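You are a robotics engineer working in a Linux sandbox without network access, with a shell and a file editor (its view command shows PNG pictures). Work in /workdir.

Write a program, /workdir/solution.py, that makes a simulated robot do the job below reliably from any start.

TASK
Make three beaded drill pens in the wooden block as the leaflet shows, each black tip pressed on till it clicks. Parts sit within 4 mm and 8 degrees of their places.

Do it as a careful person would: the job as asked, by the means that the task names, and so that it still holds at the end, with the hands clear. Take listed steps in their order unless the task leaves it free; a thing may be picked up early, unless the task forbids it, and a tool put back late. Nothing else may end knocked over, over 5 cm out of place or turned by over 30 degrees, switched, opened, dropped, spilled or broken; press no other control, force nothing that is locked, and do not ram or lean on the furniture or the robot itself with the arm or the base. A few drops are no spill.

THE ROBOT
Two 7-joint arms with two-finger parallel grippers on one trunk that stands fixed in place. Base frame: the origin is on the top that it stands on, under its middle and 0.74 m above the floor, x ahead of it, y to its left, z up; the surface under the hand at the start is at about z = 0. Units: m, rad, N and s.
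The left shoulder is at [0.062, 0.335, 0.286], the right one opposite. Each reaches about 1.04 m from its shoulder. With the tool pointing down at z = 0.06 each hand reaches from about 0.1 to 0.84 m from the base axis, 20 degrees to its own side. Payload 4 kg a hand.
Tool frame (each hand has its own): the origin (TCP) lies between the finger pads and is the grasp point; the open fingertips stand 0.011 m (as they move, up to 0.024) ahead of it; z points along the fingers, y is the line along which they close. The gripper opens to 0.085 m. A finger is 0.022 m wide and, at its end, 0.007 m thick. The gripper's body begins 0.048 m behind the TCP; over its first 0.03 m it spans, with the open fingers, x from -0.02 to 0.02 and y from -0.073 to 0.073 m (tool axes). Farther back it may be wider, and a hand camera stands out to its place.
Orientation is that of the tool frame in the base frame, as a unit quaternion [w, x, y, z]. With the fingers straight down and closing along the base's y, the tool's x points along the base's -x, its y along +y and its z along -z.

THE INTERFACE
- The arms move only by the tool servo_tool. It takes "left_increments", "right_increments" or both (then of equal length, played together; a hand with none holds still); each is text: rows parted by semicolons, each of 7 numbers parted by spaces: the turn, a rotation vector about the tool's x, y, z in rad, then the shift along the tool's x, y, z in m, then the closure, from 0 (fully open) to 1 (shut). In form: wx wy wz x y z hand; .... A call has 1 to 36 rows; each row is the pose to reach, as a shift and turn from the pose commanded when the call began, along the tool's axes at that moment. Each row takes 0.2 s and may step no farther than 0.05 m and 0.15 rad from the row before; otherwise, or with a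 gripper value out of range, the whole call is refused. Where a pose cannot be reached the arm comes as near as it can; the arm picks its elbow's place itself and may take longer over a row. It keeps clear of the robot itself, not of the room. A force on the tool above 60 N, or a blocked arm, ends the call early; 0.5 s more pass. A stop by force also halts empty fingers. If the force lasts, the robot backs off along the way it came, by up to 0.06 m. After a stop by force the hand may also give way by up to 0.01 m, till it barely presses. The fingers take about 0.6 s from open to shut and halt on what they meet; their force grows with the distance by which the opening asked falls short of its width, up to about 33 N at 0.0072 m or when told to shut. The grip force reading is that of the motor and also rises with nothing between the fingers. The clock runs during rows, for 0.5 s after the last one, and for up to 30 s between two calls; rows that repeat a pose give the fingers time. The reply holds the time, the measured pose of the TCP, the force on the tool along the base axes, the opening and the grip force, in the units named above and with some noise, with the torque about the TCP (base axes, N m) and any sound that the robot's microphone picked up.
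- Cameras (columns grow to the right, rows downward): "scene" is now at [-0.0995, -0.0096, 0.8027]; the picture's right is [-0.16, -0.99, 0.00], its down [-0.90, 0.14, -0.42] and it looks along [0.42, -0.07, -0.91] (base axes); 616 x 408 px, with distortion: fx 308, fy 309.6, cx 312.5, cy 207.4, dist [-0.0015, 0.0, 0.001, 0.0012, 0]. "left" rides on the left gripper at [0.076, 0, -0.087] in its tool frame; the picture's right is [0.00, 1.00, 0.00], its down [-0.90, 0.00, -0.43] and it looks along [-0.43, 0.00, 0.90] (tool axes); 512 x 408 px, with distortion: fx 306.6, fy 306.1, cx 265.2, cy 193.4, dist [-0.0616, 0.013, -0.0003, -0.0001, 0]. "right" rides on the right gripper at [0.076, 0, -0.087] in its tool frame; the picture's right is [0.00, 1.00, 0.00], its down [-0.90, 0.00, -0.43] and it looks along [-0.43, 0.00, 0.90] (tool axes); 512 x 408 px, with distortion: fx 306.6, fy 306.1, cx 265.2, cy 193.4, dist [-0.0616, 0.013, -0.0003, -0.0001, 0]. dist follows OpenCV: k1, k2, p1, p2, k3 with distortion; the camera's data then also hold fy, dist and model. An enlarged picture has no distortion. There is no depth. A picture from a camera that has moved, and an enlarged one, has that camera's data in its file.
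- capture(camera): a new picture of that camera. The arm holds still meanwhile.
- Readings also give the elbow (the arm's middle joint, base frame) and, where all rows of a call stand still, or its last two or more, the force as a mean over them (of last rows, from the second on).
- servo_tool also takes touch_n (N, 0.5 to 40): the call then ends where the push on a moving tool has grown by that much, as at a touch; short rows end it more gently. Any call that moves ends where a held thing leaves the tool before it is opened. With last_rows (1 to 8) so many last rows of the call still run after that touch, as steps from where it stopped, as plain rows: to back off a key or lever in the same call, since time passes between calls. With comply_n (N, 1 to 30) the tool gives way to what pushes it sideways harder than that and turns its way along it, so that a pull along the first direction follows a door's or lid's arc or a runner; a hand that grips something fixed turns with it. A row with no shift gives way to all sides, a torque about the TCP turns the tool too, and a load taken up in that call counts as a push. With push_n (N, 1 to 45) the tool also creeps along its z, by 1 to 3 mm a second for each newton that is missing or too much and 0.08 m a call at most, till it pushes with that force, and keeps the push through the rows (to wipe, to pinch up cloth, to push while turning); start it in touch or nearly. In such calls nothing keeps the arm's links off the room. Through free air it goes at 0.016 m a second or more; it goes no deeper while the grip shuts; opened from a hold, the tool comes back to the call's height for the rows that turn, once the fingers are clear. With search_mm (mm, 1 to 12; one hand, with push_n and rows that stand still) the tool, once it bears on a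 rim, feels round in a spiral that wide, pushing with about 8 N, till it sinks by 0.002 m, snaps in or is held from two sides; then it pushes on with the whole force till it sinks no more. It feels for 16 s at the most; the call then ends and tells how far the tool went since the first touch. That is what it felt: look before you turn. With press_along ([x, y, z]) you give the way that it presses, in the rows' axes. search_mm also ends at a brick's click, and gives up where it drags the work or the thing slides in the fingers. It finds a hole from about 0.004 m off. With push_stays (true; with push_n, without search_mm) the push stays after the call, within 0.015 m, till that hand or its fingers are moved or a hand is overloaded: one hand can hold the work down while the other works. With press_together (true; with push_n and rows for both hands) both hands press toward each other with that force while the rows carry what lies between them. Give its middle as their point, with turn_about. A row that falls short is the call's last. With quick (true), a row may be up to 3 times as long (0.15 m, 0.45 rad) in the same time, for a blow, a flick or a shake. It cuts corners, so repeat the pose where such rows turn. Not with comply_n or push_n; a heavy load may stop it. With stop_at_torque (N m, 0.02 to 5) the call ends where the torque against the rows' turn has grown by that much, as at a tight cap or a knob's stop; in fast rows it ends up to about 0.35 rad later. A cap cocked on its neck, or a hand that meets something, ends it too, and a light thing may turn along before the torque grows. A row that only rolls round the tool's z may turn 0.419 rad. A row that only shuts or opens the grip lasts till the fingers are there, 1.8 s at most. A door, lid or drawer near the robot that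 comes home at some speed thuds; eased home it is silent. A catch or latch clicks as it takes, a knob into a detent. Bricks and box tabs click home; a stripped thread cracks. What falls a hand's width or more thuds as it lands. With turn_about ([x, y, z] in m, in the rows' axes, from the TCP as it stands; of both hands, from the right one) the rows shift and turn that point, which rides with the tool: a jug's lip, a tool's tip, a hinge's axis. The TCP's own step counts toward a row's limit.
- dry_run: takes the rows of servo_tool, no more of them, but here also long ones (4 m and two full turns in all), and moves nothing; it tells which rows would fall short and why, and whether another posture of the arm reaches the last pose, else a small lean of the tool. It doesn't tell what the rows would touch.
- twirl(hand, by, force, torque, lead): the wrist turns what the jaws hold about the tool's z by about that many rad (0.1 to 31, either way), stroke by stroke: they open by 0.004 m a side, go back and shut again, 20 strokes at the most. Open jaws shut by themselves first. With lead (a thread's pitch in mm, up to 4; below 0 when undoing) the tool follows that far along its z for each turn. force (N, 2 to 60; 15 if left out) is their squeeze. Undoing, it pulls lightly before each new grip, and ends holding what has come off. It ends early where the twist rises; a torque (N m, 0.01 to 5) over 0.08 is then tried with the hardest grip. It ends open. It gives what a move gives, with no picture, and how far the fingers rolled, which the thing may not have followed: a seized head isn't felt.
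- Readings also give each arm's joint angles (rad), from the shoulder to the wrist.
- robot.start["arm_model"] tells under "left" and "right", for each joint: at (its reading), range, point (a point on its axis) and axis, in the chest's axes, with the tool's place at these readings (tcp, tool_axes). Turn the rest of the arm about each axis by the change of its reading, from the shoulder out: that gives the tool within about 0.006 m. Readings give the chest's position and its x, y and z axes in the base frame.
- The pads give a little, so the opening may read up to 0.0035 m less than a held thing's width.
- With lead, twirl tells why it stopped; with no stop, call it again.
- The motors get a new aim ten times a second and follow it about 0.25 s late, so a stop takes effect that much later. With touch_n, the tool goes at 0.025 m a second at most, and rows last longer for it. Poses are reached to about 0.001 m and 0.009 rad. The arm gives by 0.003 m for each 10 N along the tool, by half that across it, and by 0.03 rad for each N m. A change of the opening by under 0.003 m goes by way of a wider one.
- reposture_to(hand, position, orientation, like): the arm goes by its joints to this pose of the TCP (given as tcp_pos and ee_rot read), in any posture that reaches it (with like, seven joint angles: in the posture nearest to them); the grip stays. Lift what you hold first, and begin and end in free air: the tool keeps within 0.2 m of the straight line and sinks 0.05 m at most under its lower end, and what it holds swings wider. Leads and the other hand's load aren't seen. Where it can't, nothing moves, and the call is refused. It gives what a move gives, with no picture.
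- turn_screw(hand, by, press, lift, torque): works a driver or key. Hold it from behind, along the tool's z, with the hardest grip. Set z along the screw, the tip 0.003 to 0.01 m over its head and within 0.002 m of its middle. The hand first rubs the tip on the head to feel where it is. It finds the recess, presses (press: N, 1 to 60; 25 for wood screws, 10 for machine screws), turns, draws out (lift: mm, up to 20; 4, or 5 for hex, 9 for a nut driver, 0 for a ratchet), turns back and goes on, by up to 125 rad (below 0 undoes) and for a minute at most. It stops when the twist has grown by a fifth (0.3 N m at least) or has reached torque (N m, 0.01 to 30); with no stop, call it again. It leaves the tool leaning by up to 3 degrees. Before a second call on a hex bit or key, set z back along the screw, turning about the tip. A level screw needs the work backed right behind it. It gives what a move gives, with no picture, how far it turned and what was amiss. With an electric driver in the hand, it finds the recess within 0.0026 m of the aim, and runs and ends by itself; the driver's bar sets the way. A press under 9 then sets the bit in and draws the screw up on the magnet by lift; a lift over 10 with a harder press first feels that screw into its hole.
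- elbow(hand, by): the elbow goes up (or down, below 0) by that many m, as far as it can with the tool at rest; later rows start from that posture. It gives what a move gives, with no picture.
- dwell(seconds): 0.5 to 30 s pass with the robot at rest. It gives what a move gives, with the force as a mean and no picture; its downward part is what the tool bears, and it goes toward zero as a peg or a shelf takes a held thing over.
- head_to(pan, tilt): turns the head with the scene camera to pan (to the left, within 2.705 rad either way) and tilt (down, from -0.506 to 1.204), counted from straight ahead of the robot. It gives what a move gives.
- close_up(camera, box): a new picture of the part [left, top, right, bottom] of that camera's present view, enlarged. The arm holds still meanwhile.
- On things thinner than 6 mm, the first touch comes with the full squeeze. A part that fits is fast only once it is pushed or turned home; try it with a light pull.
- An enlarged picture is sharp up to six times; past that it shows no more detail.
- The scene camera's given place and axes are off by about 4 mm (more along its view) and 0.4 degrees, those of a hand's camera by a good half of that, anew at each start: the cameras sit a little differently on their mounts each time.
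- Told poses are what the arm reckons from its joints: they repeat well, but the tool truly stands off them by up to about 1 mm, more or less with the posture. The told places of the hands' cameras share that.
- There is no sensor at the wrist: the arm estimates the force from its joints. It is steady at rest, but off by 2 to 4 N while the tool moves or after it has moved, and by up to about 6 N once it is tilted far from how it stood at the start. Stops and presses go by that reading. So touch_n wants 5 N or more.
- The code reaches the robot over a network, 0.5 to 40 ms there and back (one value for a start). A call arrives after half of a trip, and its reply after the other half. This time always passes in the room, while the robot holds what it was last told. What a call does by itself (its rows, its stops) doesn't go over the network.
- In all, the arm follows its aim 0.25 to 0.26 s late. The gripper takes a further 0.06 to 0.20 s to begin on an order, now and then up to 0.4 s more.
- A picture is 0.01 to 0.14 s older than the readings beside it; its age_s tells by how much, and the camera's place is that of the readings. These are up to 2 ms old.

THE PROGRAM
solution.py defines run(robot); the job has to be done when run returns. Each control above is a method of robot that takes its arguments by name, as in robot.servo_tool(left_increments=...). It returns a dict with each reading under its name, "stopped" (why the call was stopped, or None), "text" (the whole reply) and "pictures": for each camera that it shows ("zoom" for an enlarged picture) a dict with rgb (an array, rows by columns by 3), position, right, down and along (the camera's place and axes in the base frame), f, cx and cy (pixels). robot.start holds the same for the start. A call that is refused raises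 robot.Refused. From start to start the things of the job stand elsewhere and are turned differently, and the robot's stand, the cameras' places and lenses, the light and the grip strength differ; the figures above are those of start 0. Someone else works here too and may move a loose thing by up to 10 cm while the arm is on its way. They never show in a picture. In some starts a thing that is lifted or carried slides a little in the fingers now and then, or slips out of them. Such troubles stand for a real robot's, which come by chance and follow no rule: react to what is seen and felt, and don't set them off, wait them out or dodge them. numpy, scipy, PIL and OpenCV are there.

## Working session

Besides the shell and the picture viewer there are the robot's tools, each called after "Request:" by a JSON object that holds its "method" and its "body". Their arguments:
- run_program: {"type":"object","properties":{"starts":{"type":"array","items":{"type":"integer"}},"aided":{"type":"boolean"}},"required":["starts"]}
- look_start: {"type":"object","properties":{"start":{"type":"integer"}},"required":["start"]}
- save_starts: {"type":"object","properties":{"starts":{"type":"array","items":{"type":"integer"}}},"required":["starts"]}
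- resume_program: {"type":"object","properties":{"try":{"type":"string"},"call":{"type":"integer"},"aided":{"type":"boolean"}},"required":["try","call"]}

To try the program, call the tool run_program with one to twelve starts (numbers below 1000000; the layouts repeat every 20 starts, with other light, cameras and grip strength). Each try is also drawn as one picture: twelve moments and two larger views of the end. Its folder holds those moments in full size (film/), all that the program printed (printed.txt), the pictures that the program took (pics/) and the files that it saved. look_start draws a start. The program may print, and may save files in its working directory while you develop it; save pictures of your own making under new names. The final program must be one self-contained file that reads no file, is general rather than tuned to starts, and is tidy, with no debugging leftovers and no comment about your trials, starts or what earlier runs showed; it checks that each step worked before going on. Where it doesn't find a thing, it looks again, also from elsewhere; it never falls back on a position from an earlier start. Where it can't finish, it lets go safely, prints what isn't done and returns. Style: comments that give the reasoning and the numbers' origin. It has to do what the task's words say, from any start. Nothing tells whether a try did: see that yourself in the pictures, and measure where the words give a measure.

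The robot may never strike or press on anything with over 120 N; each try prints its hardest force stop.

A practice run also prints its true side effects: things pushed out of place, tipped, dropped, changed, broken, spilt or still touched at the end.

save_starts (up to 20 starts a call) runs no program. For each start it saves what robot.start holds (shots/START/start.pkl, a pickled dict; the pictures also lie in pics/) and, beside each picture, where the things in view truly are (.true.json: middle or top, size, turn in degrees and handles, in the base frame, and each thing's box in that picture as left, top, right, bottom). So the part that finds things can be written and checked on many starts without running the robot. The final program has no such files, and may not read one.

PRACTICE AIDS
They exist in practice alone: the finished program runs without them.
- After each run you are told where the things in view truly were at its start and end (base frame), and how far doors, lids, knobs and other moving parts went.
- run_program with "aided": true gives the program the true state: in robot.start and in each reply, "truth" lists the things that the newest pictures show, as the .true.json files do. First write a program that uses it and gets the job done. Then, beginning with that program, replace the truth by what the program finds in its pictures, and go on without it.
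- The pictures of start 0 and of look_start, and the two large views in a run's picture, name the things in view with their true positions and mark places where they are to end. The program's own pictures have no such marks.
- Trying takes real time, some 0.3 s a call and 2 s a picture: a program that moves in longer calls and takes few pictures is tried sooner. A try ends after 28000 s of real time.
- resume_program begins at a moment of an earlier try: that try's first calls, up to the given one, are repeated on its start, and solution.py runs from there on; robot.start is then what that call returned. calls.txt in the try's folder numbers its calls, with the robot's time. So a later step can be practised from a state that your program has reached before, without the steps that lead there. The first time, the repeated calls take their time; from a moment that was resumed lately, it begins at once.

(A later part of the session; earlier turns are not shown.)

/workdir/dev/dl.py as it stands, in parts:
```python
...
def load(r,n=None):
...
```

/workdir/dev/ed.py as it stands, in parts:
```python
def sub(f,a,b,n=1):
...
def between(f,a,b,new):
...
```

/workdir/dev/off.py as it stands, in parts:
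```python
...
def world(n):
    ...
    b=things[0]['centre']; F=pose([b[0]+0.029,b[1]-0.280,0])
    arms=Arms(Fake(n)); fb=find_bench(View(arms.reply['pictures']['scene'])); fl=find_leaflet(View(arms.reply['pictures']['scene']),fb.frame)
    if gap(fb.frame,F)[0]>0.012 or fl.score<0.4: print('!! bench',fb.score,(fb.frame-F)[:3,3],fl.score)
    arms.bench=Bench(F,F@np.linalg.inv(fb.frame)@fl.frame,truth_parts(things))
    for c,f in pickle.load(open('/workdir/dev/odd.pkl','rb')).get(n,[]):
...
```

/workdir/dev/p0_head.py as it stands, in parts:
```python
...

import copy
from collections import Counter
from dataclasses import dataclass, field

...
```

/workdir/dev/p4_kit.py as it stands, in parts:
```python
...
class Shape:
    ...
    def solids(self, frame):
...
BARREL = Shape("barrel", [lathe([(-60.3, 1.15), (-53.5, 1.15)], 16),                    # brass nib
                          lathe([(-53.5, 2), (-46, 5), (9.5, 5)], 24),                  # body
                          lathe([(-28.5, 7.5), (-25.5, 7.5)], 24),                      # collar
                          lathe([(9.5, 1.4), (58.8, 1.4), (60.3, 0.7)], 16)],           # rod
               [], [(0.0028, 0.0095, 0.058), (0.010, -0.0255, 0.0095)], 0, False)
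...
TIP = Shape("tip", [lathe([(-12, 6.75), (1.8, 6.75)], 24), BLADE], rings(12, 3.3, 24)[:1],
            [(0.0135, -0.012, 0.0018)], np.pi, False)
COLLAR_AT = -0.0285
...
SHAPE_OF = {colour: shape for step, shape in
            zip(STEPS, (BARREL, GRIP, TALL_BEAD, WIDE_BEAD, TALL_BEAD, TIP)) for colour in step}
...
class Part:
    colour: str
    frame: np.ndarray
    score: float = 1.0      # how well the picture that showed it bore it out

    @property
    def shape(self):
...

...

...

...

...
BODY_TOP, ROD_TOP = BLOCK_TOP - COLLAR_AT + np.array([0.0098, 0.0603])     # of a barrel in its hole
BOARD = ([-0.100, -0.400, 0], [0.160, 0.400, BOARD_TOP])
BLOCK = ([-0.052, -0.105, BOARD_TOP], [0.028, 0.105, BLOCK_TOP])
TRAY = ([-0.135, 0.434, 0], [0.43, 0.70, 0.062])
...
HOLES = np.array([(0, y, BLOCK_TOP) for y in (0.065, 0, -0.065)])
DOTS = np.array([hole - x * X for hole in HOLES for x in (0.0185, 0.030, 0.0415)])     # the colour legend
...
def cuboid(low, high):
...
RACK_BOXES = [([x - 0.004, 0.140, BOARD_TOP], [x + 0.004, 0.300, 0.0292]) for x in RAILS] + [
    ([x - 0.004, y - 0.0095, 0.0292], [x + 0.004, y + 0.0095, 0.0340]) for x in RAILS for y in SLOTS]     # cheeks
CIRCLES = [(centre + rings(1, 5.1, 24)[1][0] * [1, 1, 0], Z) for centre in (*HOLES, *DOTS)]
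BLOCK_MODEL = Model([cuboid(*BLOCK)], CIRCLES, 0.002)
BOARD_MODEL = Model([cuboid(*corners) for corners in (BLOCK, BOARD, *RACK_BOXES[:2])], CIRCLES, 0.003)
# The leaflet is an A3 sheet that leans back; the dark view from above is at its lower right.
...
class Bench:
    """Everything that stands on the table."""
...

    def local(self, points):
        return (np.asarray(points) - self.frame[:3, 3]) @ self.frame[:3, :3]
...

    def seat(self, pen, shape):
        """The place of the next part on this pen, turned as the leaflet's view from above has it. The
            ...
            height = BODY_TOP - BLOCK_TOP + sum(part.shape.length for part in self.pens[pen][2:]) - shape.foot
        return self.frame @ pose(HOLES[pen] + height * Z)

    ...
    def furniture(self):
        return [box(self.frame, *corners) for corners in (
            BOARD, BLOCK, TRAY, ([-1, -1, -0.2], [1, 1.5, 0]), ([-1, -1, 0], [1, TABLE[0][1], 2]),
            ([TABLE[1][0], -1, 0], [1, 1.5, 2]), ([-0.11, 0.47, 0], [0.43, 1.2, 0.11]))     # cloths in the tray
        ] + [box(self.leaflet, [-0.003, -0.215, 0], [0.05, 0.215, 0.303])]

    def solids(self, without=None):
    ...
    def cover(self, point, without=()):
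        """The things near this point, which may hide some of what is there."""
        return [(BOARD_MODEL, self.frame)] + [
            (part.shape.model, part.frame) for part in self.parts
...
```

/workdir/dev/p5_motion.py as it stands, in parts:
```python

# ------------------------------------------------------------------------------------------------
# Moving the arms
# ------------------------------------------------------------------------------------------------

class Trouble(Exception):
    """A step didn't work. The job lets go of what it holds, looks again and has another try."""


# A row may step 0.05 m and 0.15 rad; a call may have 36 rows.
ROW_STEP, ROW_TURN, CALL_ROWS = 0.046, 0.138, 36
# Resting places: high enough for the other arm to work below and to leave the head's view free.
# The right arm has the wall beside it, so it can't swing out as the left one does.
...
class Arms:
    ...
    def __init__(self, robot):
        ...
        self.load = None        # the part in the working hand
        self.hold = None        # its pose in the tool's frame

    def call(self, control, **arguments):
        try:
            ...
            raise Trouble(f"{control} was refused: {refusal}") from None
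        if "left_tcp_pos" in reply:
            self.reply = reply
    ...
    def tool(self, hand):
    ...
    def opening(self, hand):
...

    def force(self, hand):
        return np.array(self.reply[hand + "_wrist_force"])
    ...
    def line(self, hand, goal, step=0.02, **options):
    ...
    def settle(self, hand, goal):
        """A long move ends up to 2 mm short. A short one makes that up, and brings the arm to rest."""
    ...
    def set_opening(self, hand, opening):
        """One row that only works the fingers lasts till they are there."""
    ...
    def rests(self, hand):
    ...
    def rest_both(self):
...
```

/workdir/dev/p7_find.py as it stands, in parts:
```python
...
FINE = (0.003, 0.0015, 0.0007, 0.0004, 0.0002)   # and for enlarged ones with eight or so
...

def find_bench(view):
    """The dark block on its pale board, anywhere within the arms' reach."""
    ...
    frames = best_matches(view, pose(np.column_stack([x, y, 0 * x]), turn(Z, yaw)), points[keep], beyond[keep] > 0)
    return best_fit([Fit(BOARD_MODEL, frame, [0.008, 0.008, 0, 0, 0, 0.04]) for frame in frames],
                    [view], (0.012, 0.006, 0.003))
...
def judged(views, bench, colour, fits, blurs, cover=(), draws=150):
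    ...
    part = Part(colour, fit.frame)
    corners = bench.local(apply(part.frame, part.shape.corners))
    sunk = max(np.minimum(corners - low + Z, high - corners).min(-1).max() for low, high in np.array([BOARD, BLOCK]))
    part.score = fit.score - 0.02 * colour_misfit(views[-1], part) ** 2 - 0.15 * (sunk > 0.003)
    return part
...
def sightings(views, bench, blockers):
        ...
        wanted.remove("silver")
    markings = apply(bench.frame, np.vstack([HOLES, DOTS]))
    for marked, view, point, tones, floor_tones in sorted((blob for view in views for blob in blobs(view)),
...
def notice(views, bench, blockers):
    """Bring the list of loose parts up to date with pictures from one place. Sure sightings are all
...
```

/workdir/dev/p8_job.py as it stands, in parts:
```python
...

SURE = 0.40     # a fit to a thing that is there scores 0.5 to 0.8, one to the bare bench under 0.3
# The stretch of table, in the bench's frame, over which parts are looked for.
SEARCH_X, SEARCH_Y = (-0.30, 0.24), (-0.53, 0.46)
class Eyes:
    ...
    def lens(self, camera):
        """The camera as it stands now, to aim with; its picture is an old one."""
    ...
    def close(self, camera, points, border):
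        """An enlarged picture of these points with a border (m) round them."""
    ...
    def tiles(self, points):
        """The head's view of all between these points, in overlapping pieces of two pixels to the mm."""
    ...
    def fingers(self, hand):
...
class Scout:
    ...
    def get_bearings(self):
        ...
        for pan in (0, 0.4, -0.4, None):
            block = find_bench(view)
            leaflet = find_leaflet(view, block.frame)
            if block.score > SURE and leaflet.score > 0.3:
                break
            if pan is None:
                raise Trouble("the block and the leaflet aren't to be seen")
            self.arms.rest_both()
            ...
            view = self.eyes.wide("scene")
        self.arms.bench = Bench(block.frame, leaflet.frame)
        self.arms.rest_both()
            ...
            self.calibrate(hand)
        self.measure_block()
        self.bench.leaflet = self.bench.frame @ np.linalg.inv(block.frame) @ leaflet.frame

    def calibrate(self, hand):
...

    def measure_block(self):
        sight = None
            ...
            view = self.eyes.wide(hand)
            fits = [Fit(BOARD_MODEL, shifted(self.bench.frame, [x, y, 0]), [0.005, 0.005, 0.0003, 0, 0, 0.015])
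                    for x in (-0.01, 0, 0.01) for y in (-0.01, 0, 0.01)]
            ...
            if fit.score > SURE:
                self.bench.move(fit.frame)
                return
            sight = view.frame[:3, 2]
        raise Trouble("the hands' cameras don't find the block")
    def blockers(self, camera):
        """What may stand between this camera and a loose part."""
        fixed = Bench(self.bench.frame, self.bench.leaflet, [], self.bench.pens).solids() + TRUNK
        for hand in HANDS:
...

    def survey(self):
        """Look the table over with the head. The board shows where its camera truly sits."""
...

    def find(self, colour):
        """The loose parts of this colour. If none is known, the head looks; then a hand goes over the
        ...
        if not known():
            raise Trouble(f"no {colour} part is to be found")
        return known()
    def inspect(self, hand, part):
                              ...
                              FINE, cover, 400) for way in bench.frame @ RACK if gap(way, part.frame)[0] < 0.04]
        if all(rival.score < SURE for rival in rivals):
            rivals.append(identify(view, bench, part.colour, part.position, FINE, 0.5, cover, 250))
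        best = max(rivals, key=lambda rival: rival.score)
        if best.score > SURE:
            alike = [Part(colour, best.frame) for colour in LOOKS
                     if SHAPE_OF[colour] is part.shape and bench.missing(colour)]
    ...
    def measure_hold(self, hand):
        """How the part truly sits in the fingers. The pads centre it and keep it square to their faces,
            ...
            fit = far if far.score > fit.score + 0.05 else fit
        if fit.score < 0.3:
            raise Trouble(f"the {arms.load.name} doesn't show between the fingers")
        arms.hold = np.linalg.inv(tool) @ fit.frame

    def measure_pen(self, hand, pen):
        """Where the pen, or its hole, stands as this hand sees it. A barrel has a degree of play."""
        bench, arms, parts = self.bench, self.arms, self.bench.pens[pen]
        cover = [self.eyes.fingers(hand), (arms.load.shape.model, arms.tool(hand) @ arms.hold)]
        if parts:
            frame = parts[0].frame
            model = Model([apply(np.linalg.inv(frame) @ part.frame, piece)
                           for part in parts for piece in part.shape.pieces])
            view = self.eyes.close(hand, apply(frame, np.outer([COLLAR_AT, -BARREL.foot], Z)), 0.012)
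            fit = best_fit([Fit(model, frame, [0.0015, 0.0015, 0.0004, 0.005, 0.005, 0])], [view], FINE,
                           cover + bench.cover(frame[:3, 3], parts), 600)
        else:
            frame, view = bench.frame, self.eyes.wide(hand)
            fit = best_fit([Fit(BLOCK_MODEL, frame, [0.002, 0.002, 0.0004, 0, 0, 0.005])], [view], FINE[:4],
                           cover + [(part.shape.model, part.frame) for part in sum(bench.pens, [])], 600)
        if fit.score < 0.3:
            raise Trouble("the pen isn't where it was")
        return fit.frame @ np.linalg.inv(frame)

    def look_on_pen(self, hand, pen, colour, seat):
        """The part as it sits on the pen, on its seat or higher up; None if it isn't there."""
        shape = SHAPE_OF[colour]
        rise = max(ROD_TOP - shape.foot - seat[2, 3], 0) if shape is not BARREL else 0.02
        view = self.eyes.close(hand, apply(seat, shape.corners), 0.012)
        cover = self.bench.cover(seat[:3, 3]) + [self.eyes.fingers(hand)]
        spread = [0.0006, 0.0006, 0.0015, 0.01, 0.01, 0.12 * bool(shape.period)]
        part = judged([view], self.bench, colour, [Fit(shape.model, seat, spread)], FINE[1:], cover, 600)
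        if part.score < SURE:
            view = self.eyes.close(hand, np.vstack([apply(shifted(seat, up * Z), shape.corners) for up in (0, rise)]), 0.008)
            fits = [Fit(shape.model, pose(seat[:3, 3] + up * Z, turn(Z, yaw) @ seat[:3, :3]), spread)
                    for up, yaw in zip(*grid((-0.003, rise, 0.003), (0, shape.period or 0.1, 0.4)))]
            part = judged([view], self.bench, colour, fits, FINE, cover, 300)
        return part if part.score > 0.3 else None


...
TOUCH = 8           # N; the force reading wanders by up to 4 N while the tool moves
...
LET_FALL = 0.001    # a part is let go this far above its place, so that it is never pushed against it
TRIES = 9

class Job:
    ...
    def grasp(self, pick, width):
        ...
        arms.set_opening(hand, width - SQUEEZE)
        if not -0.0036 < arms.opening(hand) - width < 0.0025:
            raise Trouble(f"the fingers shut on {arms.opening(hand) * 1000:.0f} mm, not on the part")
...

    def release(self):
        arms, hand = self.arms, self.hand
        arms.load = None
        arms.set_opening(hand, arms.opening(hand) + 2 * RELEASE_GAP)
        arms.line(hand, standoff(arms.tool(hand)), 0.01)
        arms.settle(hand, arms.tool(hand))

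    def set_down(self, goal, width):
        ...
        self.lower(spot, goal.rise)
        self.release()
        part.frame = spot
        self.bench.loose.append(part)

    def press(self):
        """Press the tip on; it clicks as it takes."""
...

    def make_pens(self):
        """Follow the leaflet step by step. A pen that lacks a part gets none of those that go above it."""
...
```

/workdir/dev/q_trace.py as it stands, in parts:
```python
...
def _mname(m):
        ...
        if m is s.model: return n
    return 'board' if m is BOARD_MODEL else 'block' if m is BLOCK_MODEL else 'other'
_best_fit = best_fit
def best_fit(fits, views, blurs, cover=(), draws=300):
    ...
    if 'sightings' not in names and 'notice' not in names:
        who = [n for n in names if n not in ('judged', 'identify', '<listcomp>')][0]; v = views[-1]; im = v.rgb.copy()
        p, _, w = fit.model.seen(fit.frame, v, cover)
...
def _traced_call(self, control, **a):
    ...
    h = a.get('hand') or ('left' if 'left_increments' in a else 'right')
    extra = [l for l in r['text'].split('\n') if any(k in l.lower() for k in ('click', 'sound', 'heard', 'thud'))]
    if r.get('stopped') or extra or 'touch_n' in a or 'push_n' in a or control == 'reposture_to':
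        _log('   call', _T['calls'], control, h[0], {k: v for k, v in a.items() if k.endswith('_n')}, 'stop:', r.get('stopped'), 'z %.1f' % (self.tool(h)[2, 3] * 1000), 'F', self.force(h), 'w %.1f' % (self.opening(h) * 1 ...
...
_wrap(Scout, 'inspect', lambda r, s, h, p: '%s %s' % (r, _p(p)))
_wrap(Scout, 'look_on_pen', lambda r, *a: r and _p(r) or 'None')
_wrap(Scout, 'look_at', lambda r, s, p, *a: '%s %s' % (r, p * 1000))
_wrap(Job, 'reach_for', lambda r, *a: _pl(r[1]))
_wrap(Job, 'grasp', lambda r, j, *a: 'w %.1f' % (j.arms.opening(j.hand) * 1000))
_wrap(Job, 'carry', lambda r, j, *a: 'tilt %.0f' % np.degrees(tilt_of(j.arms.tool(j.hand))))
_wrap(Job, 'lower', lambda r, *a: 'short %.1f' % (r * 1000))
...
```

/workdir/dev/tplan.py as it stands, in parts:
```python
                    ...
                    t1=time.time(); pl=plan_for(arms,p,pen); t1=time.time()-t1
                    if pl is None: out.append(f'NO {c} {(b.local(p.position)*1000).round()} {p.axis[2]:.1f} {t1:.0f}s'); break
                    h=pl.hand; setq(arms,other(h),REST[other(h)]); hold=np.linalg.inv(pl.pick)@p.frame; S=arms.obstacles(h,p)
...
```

```bash
cd /workdir && python - <<'E'
exec(open('/workdir/dev/ed.py').read())
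# ---- kit: block has its own frame
f='p4_kit.py'
sub(f,"BOARD_MODEL = Model([cuboid(*corners) for corners in (BLOCK, BOARD, *RACK_BOXES[:2])], CIRCLES, 0.003)",
 "BOARD_MODEL = Model([cuboid(*corners) for corners in (BOARD, *RACK_BOXES[:2])], [], 0.003)\nBENCH_MODEL = Model([cuboid(*corners) for corners in (BLOCK, BOARD, *RACK_BOXES[:2])], CIRCLES, 0.003)")
sub(f,'''    frame: np.ndarray
    leaflet: np.ndarray                                     # middle of its foot, z up its face
''','''    frame: np.ndarray                                       # of the board
    block: np.ndarray                                       # the same, till the loose block is shifted
    leaflet: np.ndarray                                     # middle of its foot, z up its face
''')
between(f,"    def local(self, points):","    def seat(",'''    def local(self, corners, points):
        """The points in the frame that these corners are given in."""
        frame = self.block if corners is BLOCK else self.frame
        return (np.asarray(points) - frame[:3, 3]) @ frame[:3, :3]

    def over(self, corners, point, border=0.0):
        at = self.local(corners, point)[:2]
        return np.all(at > np.subtract(corners[0][:2], border)) and np.all(at < np.add(corners[1][:2], border))

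    def move_block(self, frame):
        for part in sum(self.pens, []):
            part.frame = frame @ np.linalg.inv(self.block) @ part.frame
        self.block = frame

''')
sub(f,"return self.frame @ pose(HOLES[pen] + height * Z)","return self.block @ pose(HOLES[pen] + height * Z)")
sub(f,"            BOARD, BLOCK, TRAY, (","            BOARD, TRAY, (")
sub(f,"        ] + [box(self.leaflet,","        ] + [box(self.block, *BLOCK), box(self.leaflet,")
sub(f,"return [(BOARD_MODEL, self.frame)] + [","return [(BOARD_MODEL, self.frame), (BLOCK_MODEL, self.block)] + [")
f='p7_find.py'
sub(f,"def find_bench(view):","def find_block(view, model):")
sub(f,"[Fit(BOARD_MODEL, frame, [0.008","[Fit(model, frame, [0.008")
between(f,"    corners = bench.local(apply(part.frame","    part.score = fit.score",'''    points = apply(part.frame, part.shape.corners)
    sunk = max(np.minimum(bench.local(corners, points) - corners[0] + Z, corners[1] - bench.local(corners, points))
               .min(-1).max() for corners in (BOARD, BLOCK))
''')
sub(f,"apply(bench.frame, np.vstack([HOLES, DOTS]))","apply(bench.block, np.vstack([HOLES, DOTS]))")
# ---- motion
f='p5_motion.py'
sub(f,"        self.hold = None        # its pose in the tool's frame\n","        self.hold = None        # its pose in the tool's frame\n        self.clicks = 0\n")
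sub(f,'''        if "left_tcp_pos" in reply:''','''        self.clicks += any(word in str(reply.get("heard")) for word in ("snap", "click"))
        if "left_tcp_pos" in reply:''')
sub(f,"    def force(self, hand):",'''    def grips(self, hand):
        """Whether something keeps the fingers from shutting as far as they were asked to."""
        return self.opening(hand) > max(self.asked[hand], 0) + 0.0015

    def force(self, hand):''')
sub(f,'''class Trouble(Exception):
    """A step didn't work. The job lets go of what it holds, looks again and has another try."""
''','''class Trouble(Exception):
    """A step didn't work. The job lets go of what it holds, looks again and has another try."""


class Hopeless(Trouble):
    """No other try can help."""
''')
f='p8_job.py'
sub(f,"SURE = 0.40     # a fit to a thing that is there scores 0.5 to 0.8, one to the bare bench under 0.3","# A true fit scores 0.45 to 0.8, one that has the thing wrongly turned less, one to the bare bench under 0.2.\nSURE, PRESENT = 0.42, 0.3")
sub(f,"find_bench(view)","find_block(view, BENCH_MODEL)")
sub(f,'raise Trouble("the block and the leaflet','raise Hopeless("the block and the leaflet')
sub(f,"leaflet.score > 0.3:","leaflet.score > PRESENT:")
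sub(f,"Bench(block.frame, leaflet.frame)","Bench(block.frame, block.frame, leaflet.frame)")
sub(f,'''        self.measure_block()
        self.bench.leaflet = self.bench.frame @ np.linalg.inv(block.frame) @ leaflet.frame
''','''        self.bench.frame = self.bench.block = self.measure_bench()
        self.bench.leaflet = self.bench.frame @ np.linalg.inv(block.frame) @ leaflet.frame
        self.survey(calibrate=True)
''')
sub(f,"def measure_block(self):","def measure_bench(self):")
sub(f,"fits = [Fit(BOARD_MODEL, shifted","fits = [Fit(BENCH_MODEL, shifted")
sub(f,"                self.bench.move(fit.frame)\n                return\n","                return fit.frame\n")
sub(f,"Bench(self.bench.frame, self.bench.leaflet, [], self.bench.pens).solids()","replace(self.bench, loose=[]).solids()")
sub('p0_head.py',"dataclass, field","dataclass, field, replace")
sub('p0_head.py',"import copy\n","")
between(f,"    def survey(self):","    def find(self",'''    def survey(self, calibrate=False):
        """Look the table over with the head. The first time, block and board show where its camera truly
        sits; later on, it shows whether they have been shifted."""
        bench = self.bench
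        self.arms.rest_both()
        wide = self.eyes.wide("scene")
        views = self.eyes.tiles(apply(bench.frame, [(x, y, 0) for x in SEARCH_X for y in SEARCH_Y]))

        def refit(model, frame, spread):
            showing = [view for view in views if view.inside(view.project(apply(frame, model.points))).sum() > 40]
            return best_fit([Fit(model, frame, spread)], showing or [wide], (0.008, 0.004, 0.002, 0.001),
                            [(part.shape.model, part.frame) for part in sum(bench.pens, [])], 500)

        if calibrate:
            fit = refit(BENCH_MODEL, bench.frame, [0.006, 0.006, 0.005, 0.007, 0.007, 0.007])
            true = bench.frame @ np.linalg.inv(fit.frame) @ wide.frame if fit.score > SURE else wide.frame
            self.eyes.corrections["scene"] = np.linalg.inv(wide.told) @ true
            for view in views:
                view.frame = true
        else:
            sliding = [0.006, 0.006, 0, 0, 0, 0.02]
            board, block = refit(BOARD_MODEL, bench.frame, sliding), refit(BLOCK_MODEL, bench.block, sliding)
            if block.score < SURE:
                block = refit(BLOCK_MODEL, find_block(wide, BLOCK_MODEL).frame, sliding)
            if block.score < SURE:
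                raise Hopeless("the block no longer stands on the board")
            bench.move_block(block.frame)
            bench.frame = board.frame if board.score > SURE else bench.frame
        notice(views, bench, self.blockers("scene"))
        return views

''')
sub(f,"if all(rival.score < SURE for rival in rivals):","if all(rival.score < PRESENT for rival in rivals):")
sub(f,"        if best.score > SURE:\n            alike","        if best.score > PRESENT:\n            alike")
sub(f,"        if fit.score < 0.3:\n            raise Trouble(f\"the {arms.load.name} doesn't show","        if fit.score < PRESENT:\n            raise Trouble(f\"the {arms.load.name} doesn't show")
between(f,"    def measure_pen(","\n\n# ----------",'''    def measure_pen(self, hand, pen):
        """The move from where the pen, or its hole, is thought to be to where this hand sees it; None if
        it isn't there. Held part and pen are seen from one place, so the camera's errors cancel."""
        bench, arms, parts = self.bench, self.arms, self.bench.pens[pen]
        cover = [self.eyes.fingers(hand), (arms.load.shape.model, arms.tool(hand) @ arms.hold)]
        if parts:       # a barrel has a degree of play in its hole
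            frame = parts[0].frame
            model = Model([apply(np.linalg.inv(frame) @ part.frame, piece)
                           for part in parts for piece in part.shape.pieces])
            view = self.eyes.close(hand, apply(frame, np.outer([COLLAR_AT, -BARREL.foot], Z)), 0.012)
            fit = best_fit([Fit(model, frame, [0.0018, 0.0018, 0.0004, 0.005, 0.005, 0])], [view], FINE,
                           cover + bench.cover(frame[:3, 3], parts), 600)
        else:
            frame, view = bench.block, self.eyes.wide(hand)
            fit = best_fit([Fit(BLOCK_MODEL, frame, [0.002, 0.002, 0.0004, 0, 0, 0.005])], [view], FINE[:4],
                           cover + [(part.shape.model, part.frame) for part in sum(bench.pens, [])], 600)
        return fit.frame @ np.linalg.inv(frame) if fit.score > PRESENT else None

    def look_on_pen(self, hand, shape, seat):
        """How far above its seat a part sits and how far it is turned from it; None if it isn't on the pen."""
        cover = self.bench.cover(seat[:3, 3]) + [self.eyes.fingers(hand)]
        spread = [0.0006, 0.0006, 0.0015, 0.01, 0.01, 0.12 * bool(shape.period)]
        view = self.eyes.close(hand, apply(seat, shape.corners), 0.012)
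        fit = best_fit([Fit(shape.model, seat, spread)], [view], FINE[1:], cover, 600)
        if fit.score < 0.5:
            rise = 0.02 if shape is BARREL else ROD_TOP - shape.foot - seat[2, 3]
            view = self.eyes.close(hand, np.vstack(apply(shifted(seat, np.outer([0, rise], Z)), shape.corners)), 0.008)
            fit = best_fit([Fit(shape.model, pose(seat[:3, 3] + up * Z, turn(Z, yaw) @ seat[:3, :3]), spread)
                            for up, yaw in zip(*grid((0, rise, 0.003), (0, shape.period or 0.1, 0.26)))],
                           [view], FINE, cover)
        turned = fit.frame[:3, :3] @ seat[:3, :3].T
        yaw = wrap(np.arctan2(turned[1, 0], turned[0, 0]), shape.period) if shape.period else 0
        return (fit.frame[2, 3] - seat[2, 3], yaw) if fit.score > PRESENT else None
''')
sub(f,"        if not -0.0036 < arms.opening(hand) - width < 0.0025:","        if not arms.grips(hand) or not -0.0036 < arms.opening(hand) - width < 0.0025:")
sub(f,'''        arms.set_opening(hand, arms.opening(hand) + 2 * RELEASE_GAP)
        arms.line(hand, standoff(arms.tool(hand)), 0.01)
        arms.settle(hand, arms.tool(hand))
''','''        arms.set_opening(hand, max(arms.opening(hand), width) + 2 * RELEASE_GAP)
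        back = standoff(arms.tool(hand))
        arms.line(hand, back, 0.01)
        arms.line(hand, back)
''')
sub(f,"def release(self):","def release(self, width):")
sub(f,"        self.release()\n        part.frame = spot","        self.release(width)\n        part.frame = spot")
between(f,"    def press(self):","    def make_pens(",'''    def press(self, clicks):
        """Push straight down till the tip clicks; tell whether it did. That takes about 10 N over the last
        4 mm. The arm gives way sideways as it pushes, so each small step aims at the same line again."""
        arms, hand = self.arms, self.hand
        start = arms.tool(hand)
        for _ in range(16):
            sunk = start[2, 3] - arms.tool(hand)[2, 3]
            if arms.clicks > clicks or sunk > 0.010 or arms.force(hand)[2] > PRESS_LIMIT:
                break
            arms.line(hand, shifted(start, -(sunk + 0.0015) * Z))
        if arms.clicks == clicks:
            arms.line(hand, shifted(arms.tool(hand), 0.0004 * max(arms.force(hand)[2], 0) * Z))     # ease off
        return arms.clicks > clicks

    def thread(self, goal, width):
        """Lower the held part onto the pen, and tell where its seat is as this hand sees it. If it stops
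        on the rim, it is lifted and tried a little nearer or farther: that is what a picture tells worst."""
        arms, hand, scout = self.arms, self.hand, self.scout
        planned, clicks = self.aim(goal, width), arms.clicks
        for nudge in (0, 0.0012, -0.0012, 0.0024, -0.0024):
            move = scout.measure_pen(hand, goal.pen)
            if move is None and not nudge:
                raise Trouble("the pen isn't where it was")
            if move is None:        # the part has stuck and taken the pen up with it: straight down again
                self.lower(shifted(arms.tool(hand) @ arms.hold, -goal.rise * Z), goal.rise)
                break
            seat = shifted(planned, apply(move, [goal.mouth])[0] - goal.mouth)
            sight = unit((seat[:3, 3] - scout.eyes.lens(hand).position) * [1, 1, 0])
            short = self.lower(shifted(seat, nudge * sight), goal.rise)
            if goal.shape is TIP:
                arms.set_opening(hand, 0)
                self.press(clicks)
                short = (arms.tool(hand) @ arms.hold)[2, 3] - seat[2, 3]
            if arms.clicks > clicks or short < goal.entry - 0.003 or not arms.grips(hand):
                break
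            arms.line(hand, shifted(arms.tool(hand), (goal.rise - short) * Z), 0.005)
            scout.measure_hold(hand)
        else:
            raise Trouble(f"the {arms.load.name} doesn't go on")
        return seat

    def put_on_pen(self, goal, width):
        """Thread the part and look at it. If it hangs above its seat or is turned, it is taken again."""
        arms, hand, part, clicks = self.arms, self.hand, self.arms.load, self.arms.clicks
        seat = self.thread(goal, width)
        home = seat @ np.linalg.inv(arms.hold)
        for last in (False, False, False, True):
            self.release(width)
            seen = self.scout.look_on_pen(hand, part.shape, seat)
            if seen is None:
                raise Trouble(f"the {part.name} isn't on its pen")
            rise, yaw = seen
            unclicked = part.shape is TIP and arms.clicks == clicks
            if last or (rise < 0.0025 and abs(yaw) < 0.09 and not unclicked):
                break
            self.grasp(pose(seat[:3, 3] + rise * Z, turn(Z, yaw) @ seat[:3, :3]) @ np.linalg.inv(arms.hold), width)
            arms.line(hand, shifted(home, max(rise, 0) * Z))
            arms.line(hand, home, 0.0025, touch_n=TOUCH)
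            if unclicked:
                self.press(clicks)
        if last:
            print(f"Not sure that the {part.name} on pen {goal.pen + 1} sits as it should.")
        part.frame = self.bench.seat(goal.pen, part.shape) @ pose(rotation=turn(Z, yaw))
        self.bench.pens[goal.pen].append(part)

    def let_go(self):
        """After trouble: set down what the hand still holds, and draw it back open."""
        arms, hand, part = self.arms, self.hand, self.arms.load
        if part and arms.grips(hand):
            try:
                spots = standing_spots(self.bench, part) + lying_spots(self.bench, part)
                return self.set_down(Goal(part.shape, spots), arms.opening(hand))
            except Trouble as trouble:
                print(f"Then {trouble}.")
        if hand and not arms.rests(hand):
            self.release(0.01)

    def add(self, pen, colour):
        """Put a part of this colour on the pen; tell whether it is there now."""
        for _ in range(TRIES):
            try:
                part, plan = self.reach_for(colour, pen)
                self.pick_up(part, plan)
                if plan.goal.pen is None:
                    self.set_down(plan.goal, plan.width)
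                else:
                    self.put_on_pen(plan.goal, plan.width)
                    return True
            except Hopeless:
                raise
            except Trouble as trouble:
                print(f"Pen {pen + 1}, {colour} {SHAPE_OF[colour].kind}: {trouble}.")
                self.let_go()
                self.scout.survey()
        return False

''')
sub(f,"TRIES = 9","PRESS_LIMIT = 26    # N\nTRIES = 7")
sub(f,'raise Trouble(f"no {colour} part is to be found")','raise Hopeless(f"no {colour} part is to be found")')
f='q_trace.py'
sub(f,"'board' if m is BOARD_MODEL else","'board' if m is BOARD_MODEL else 'bench' if m is BENCH_MODEL else")
sub(f,"lambda r, *a: r and _p(r) or 'None')","lambda r, *a: r and 'rise %.1f yaw %.1f' % (r[0] * 1000, np.degrees(r[1])) or 'None')\n_wrap(Job, 'press', lambda r, j, *a: '%s F %s z %.1f' % (r, j.arms.force(j.hand), j.arms.tool(j.hand)[2, 3] * 1000))")
sub(f,"'w %.1f' % (j.arms.opening(j.hand) * 1000))\n_wrap(Job, 'carry'","'w %.1f N %.0f' % (j.arms.opening(j.hand) * 1000, j.arms.reply[j.hand + '_grip_force']))\n_wrap(Job, 'carry'")
sub(f,"if r.get('stopped') or extra or 'touch_n' in a or 'push_n' in a or control == 'reposture_to':","if r.get('stopped') or extra or ('touch_n' in a and np.abs(self.force(h)).max() > 5) or control == 'reposture_to':")
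sub(f,"('click', 'sound', 'heard', 'thud')","('heard',)")
sub(f,"who = [n for n in names if n not in ('judged', 'identify', '<listcomp>')][0]","who = [n for n in names if n not in ('judged', 'identify', 'refit')][0]")
sub('off.py',"find_bench(View(arms.reply['pictures']['scene']))","find_block(View(arms.reply['pictures']['scene']),BENCH_MODEL)")
sub('off.py',"Bench(F,F@","Bench(F,F,F@")
E
sed -i 's/b.local(p.position)/b.local(BOARD,p.position)/' dev/tplan.py
cat > dev/mk.sh <<'E'
#!/bin/bash
cd /workdir; dev/b.sh dev/p[0-8]*.py dev/q_trace.py && python -c "import solution" && (python -m pyflakes solution.py 2>/dev/null | head)
E
chmod +x dev/mk.sh; dev/mk.sh
cat > dev/sum.py <<'E'
# brief of a batch: python dev/sum.py RUNPREFIX
import sys,glob,re
for d in sorted(glob.glob('/workdir/runs/%s_*'%sys.argv[1]),key=lambda d:int(d.split('start')[-1])):
    try: L=open(d+'/trace.txt').read().split('\n')
    except FileNotFoundError: print(d,'no trace'); continue
    adds=[l for l in L if '=====' in l]; ok=sum('True' in l for l in adds)
    N=[int(m.group(1)) for l in L for m in [re.search(r'grasp w \S+ N (\d+)',l)] if m]
    print('##',d.split('/')[-1],'added',ok,L[-2].strip(),'grip',N and max(N),'LAY',sum('reach_for' in l and 'LAY' in l for l in L),'looks',sum(' look_at ' in l for l in L)-1)
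    for l in L:
        m=re.search(r'look_on_pen rise (\S+) yaw (\S+)',l); s=re.search(r'lower short (\S+)',l); f=re.search(r'(measure_hold|measure_pen|look_on_pen) (\S+) n=(\d+) score (\S+)',l)
        if ('!!' in l or 'Error' in l or 'inspect False' in l or ('heard' in l and 'snap' not in l) or 'press False' in l or 'look_on_pen None' in l or (m and (abs(float(m.group(1)))>2 or abs(float(m.group(2)))>5))
            or (s and float(s.group(1))>5.5) or (f and (float(f.group(4))<0.42 or int(f.group(3))>1)) or ('stop: ' in l and 'stop: None' not in l and 'touch_n' not in l)): print('  ',l.strip()[:150])
E
```

```text
(no output)
```

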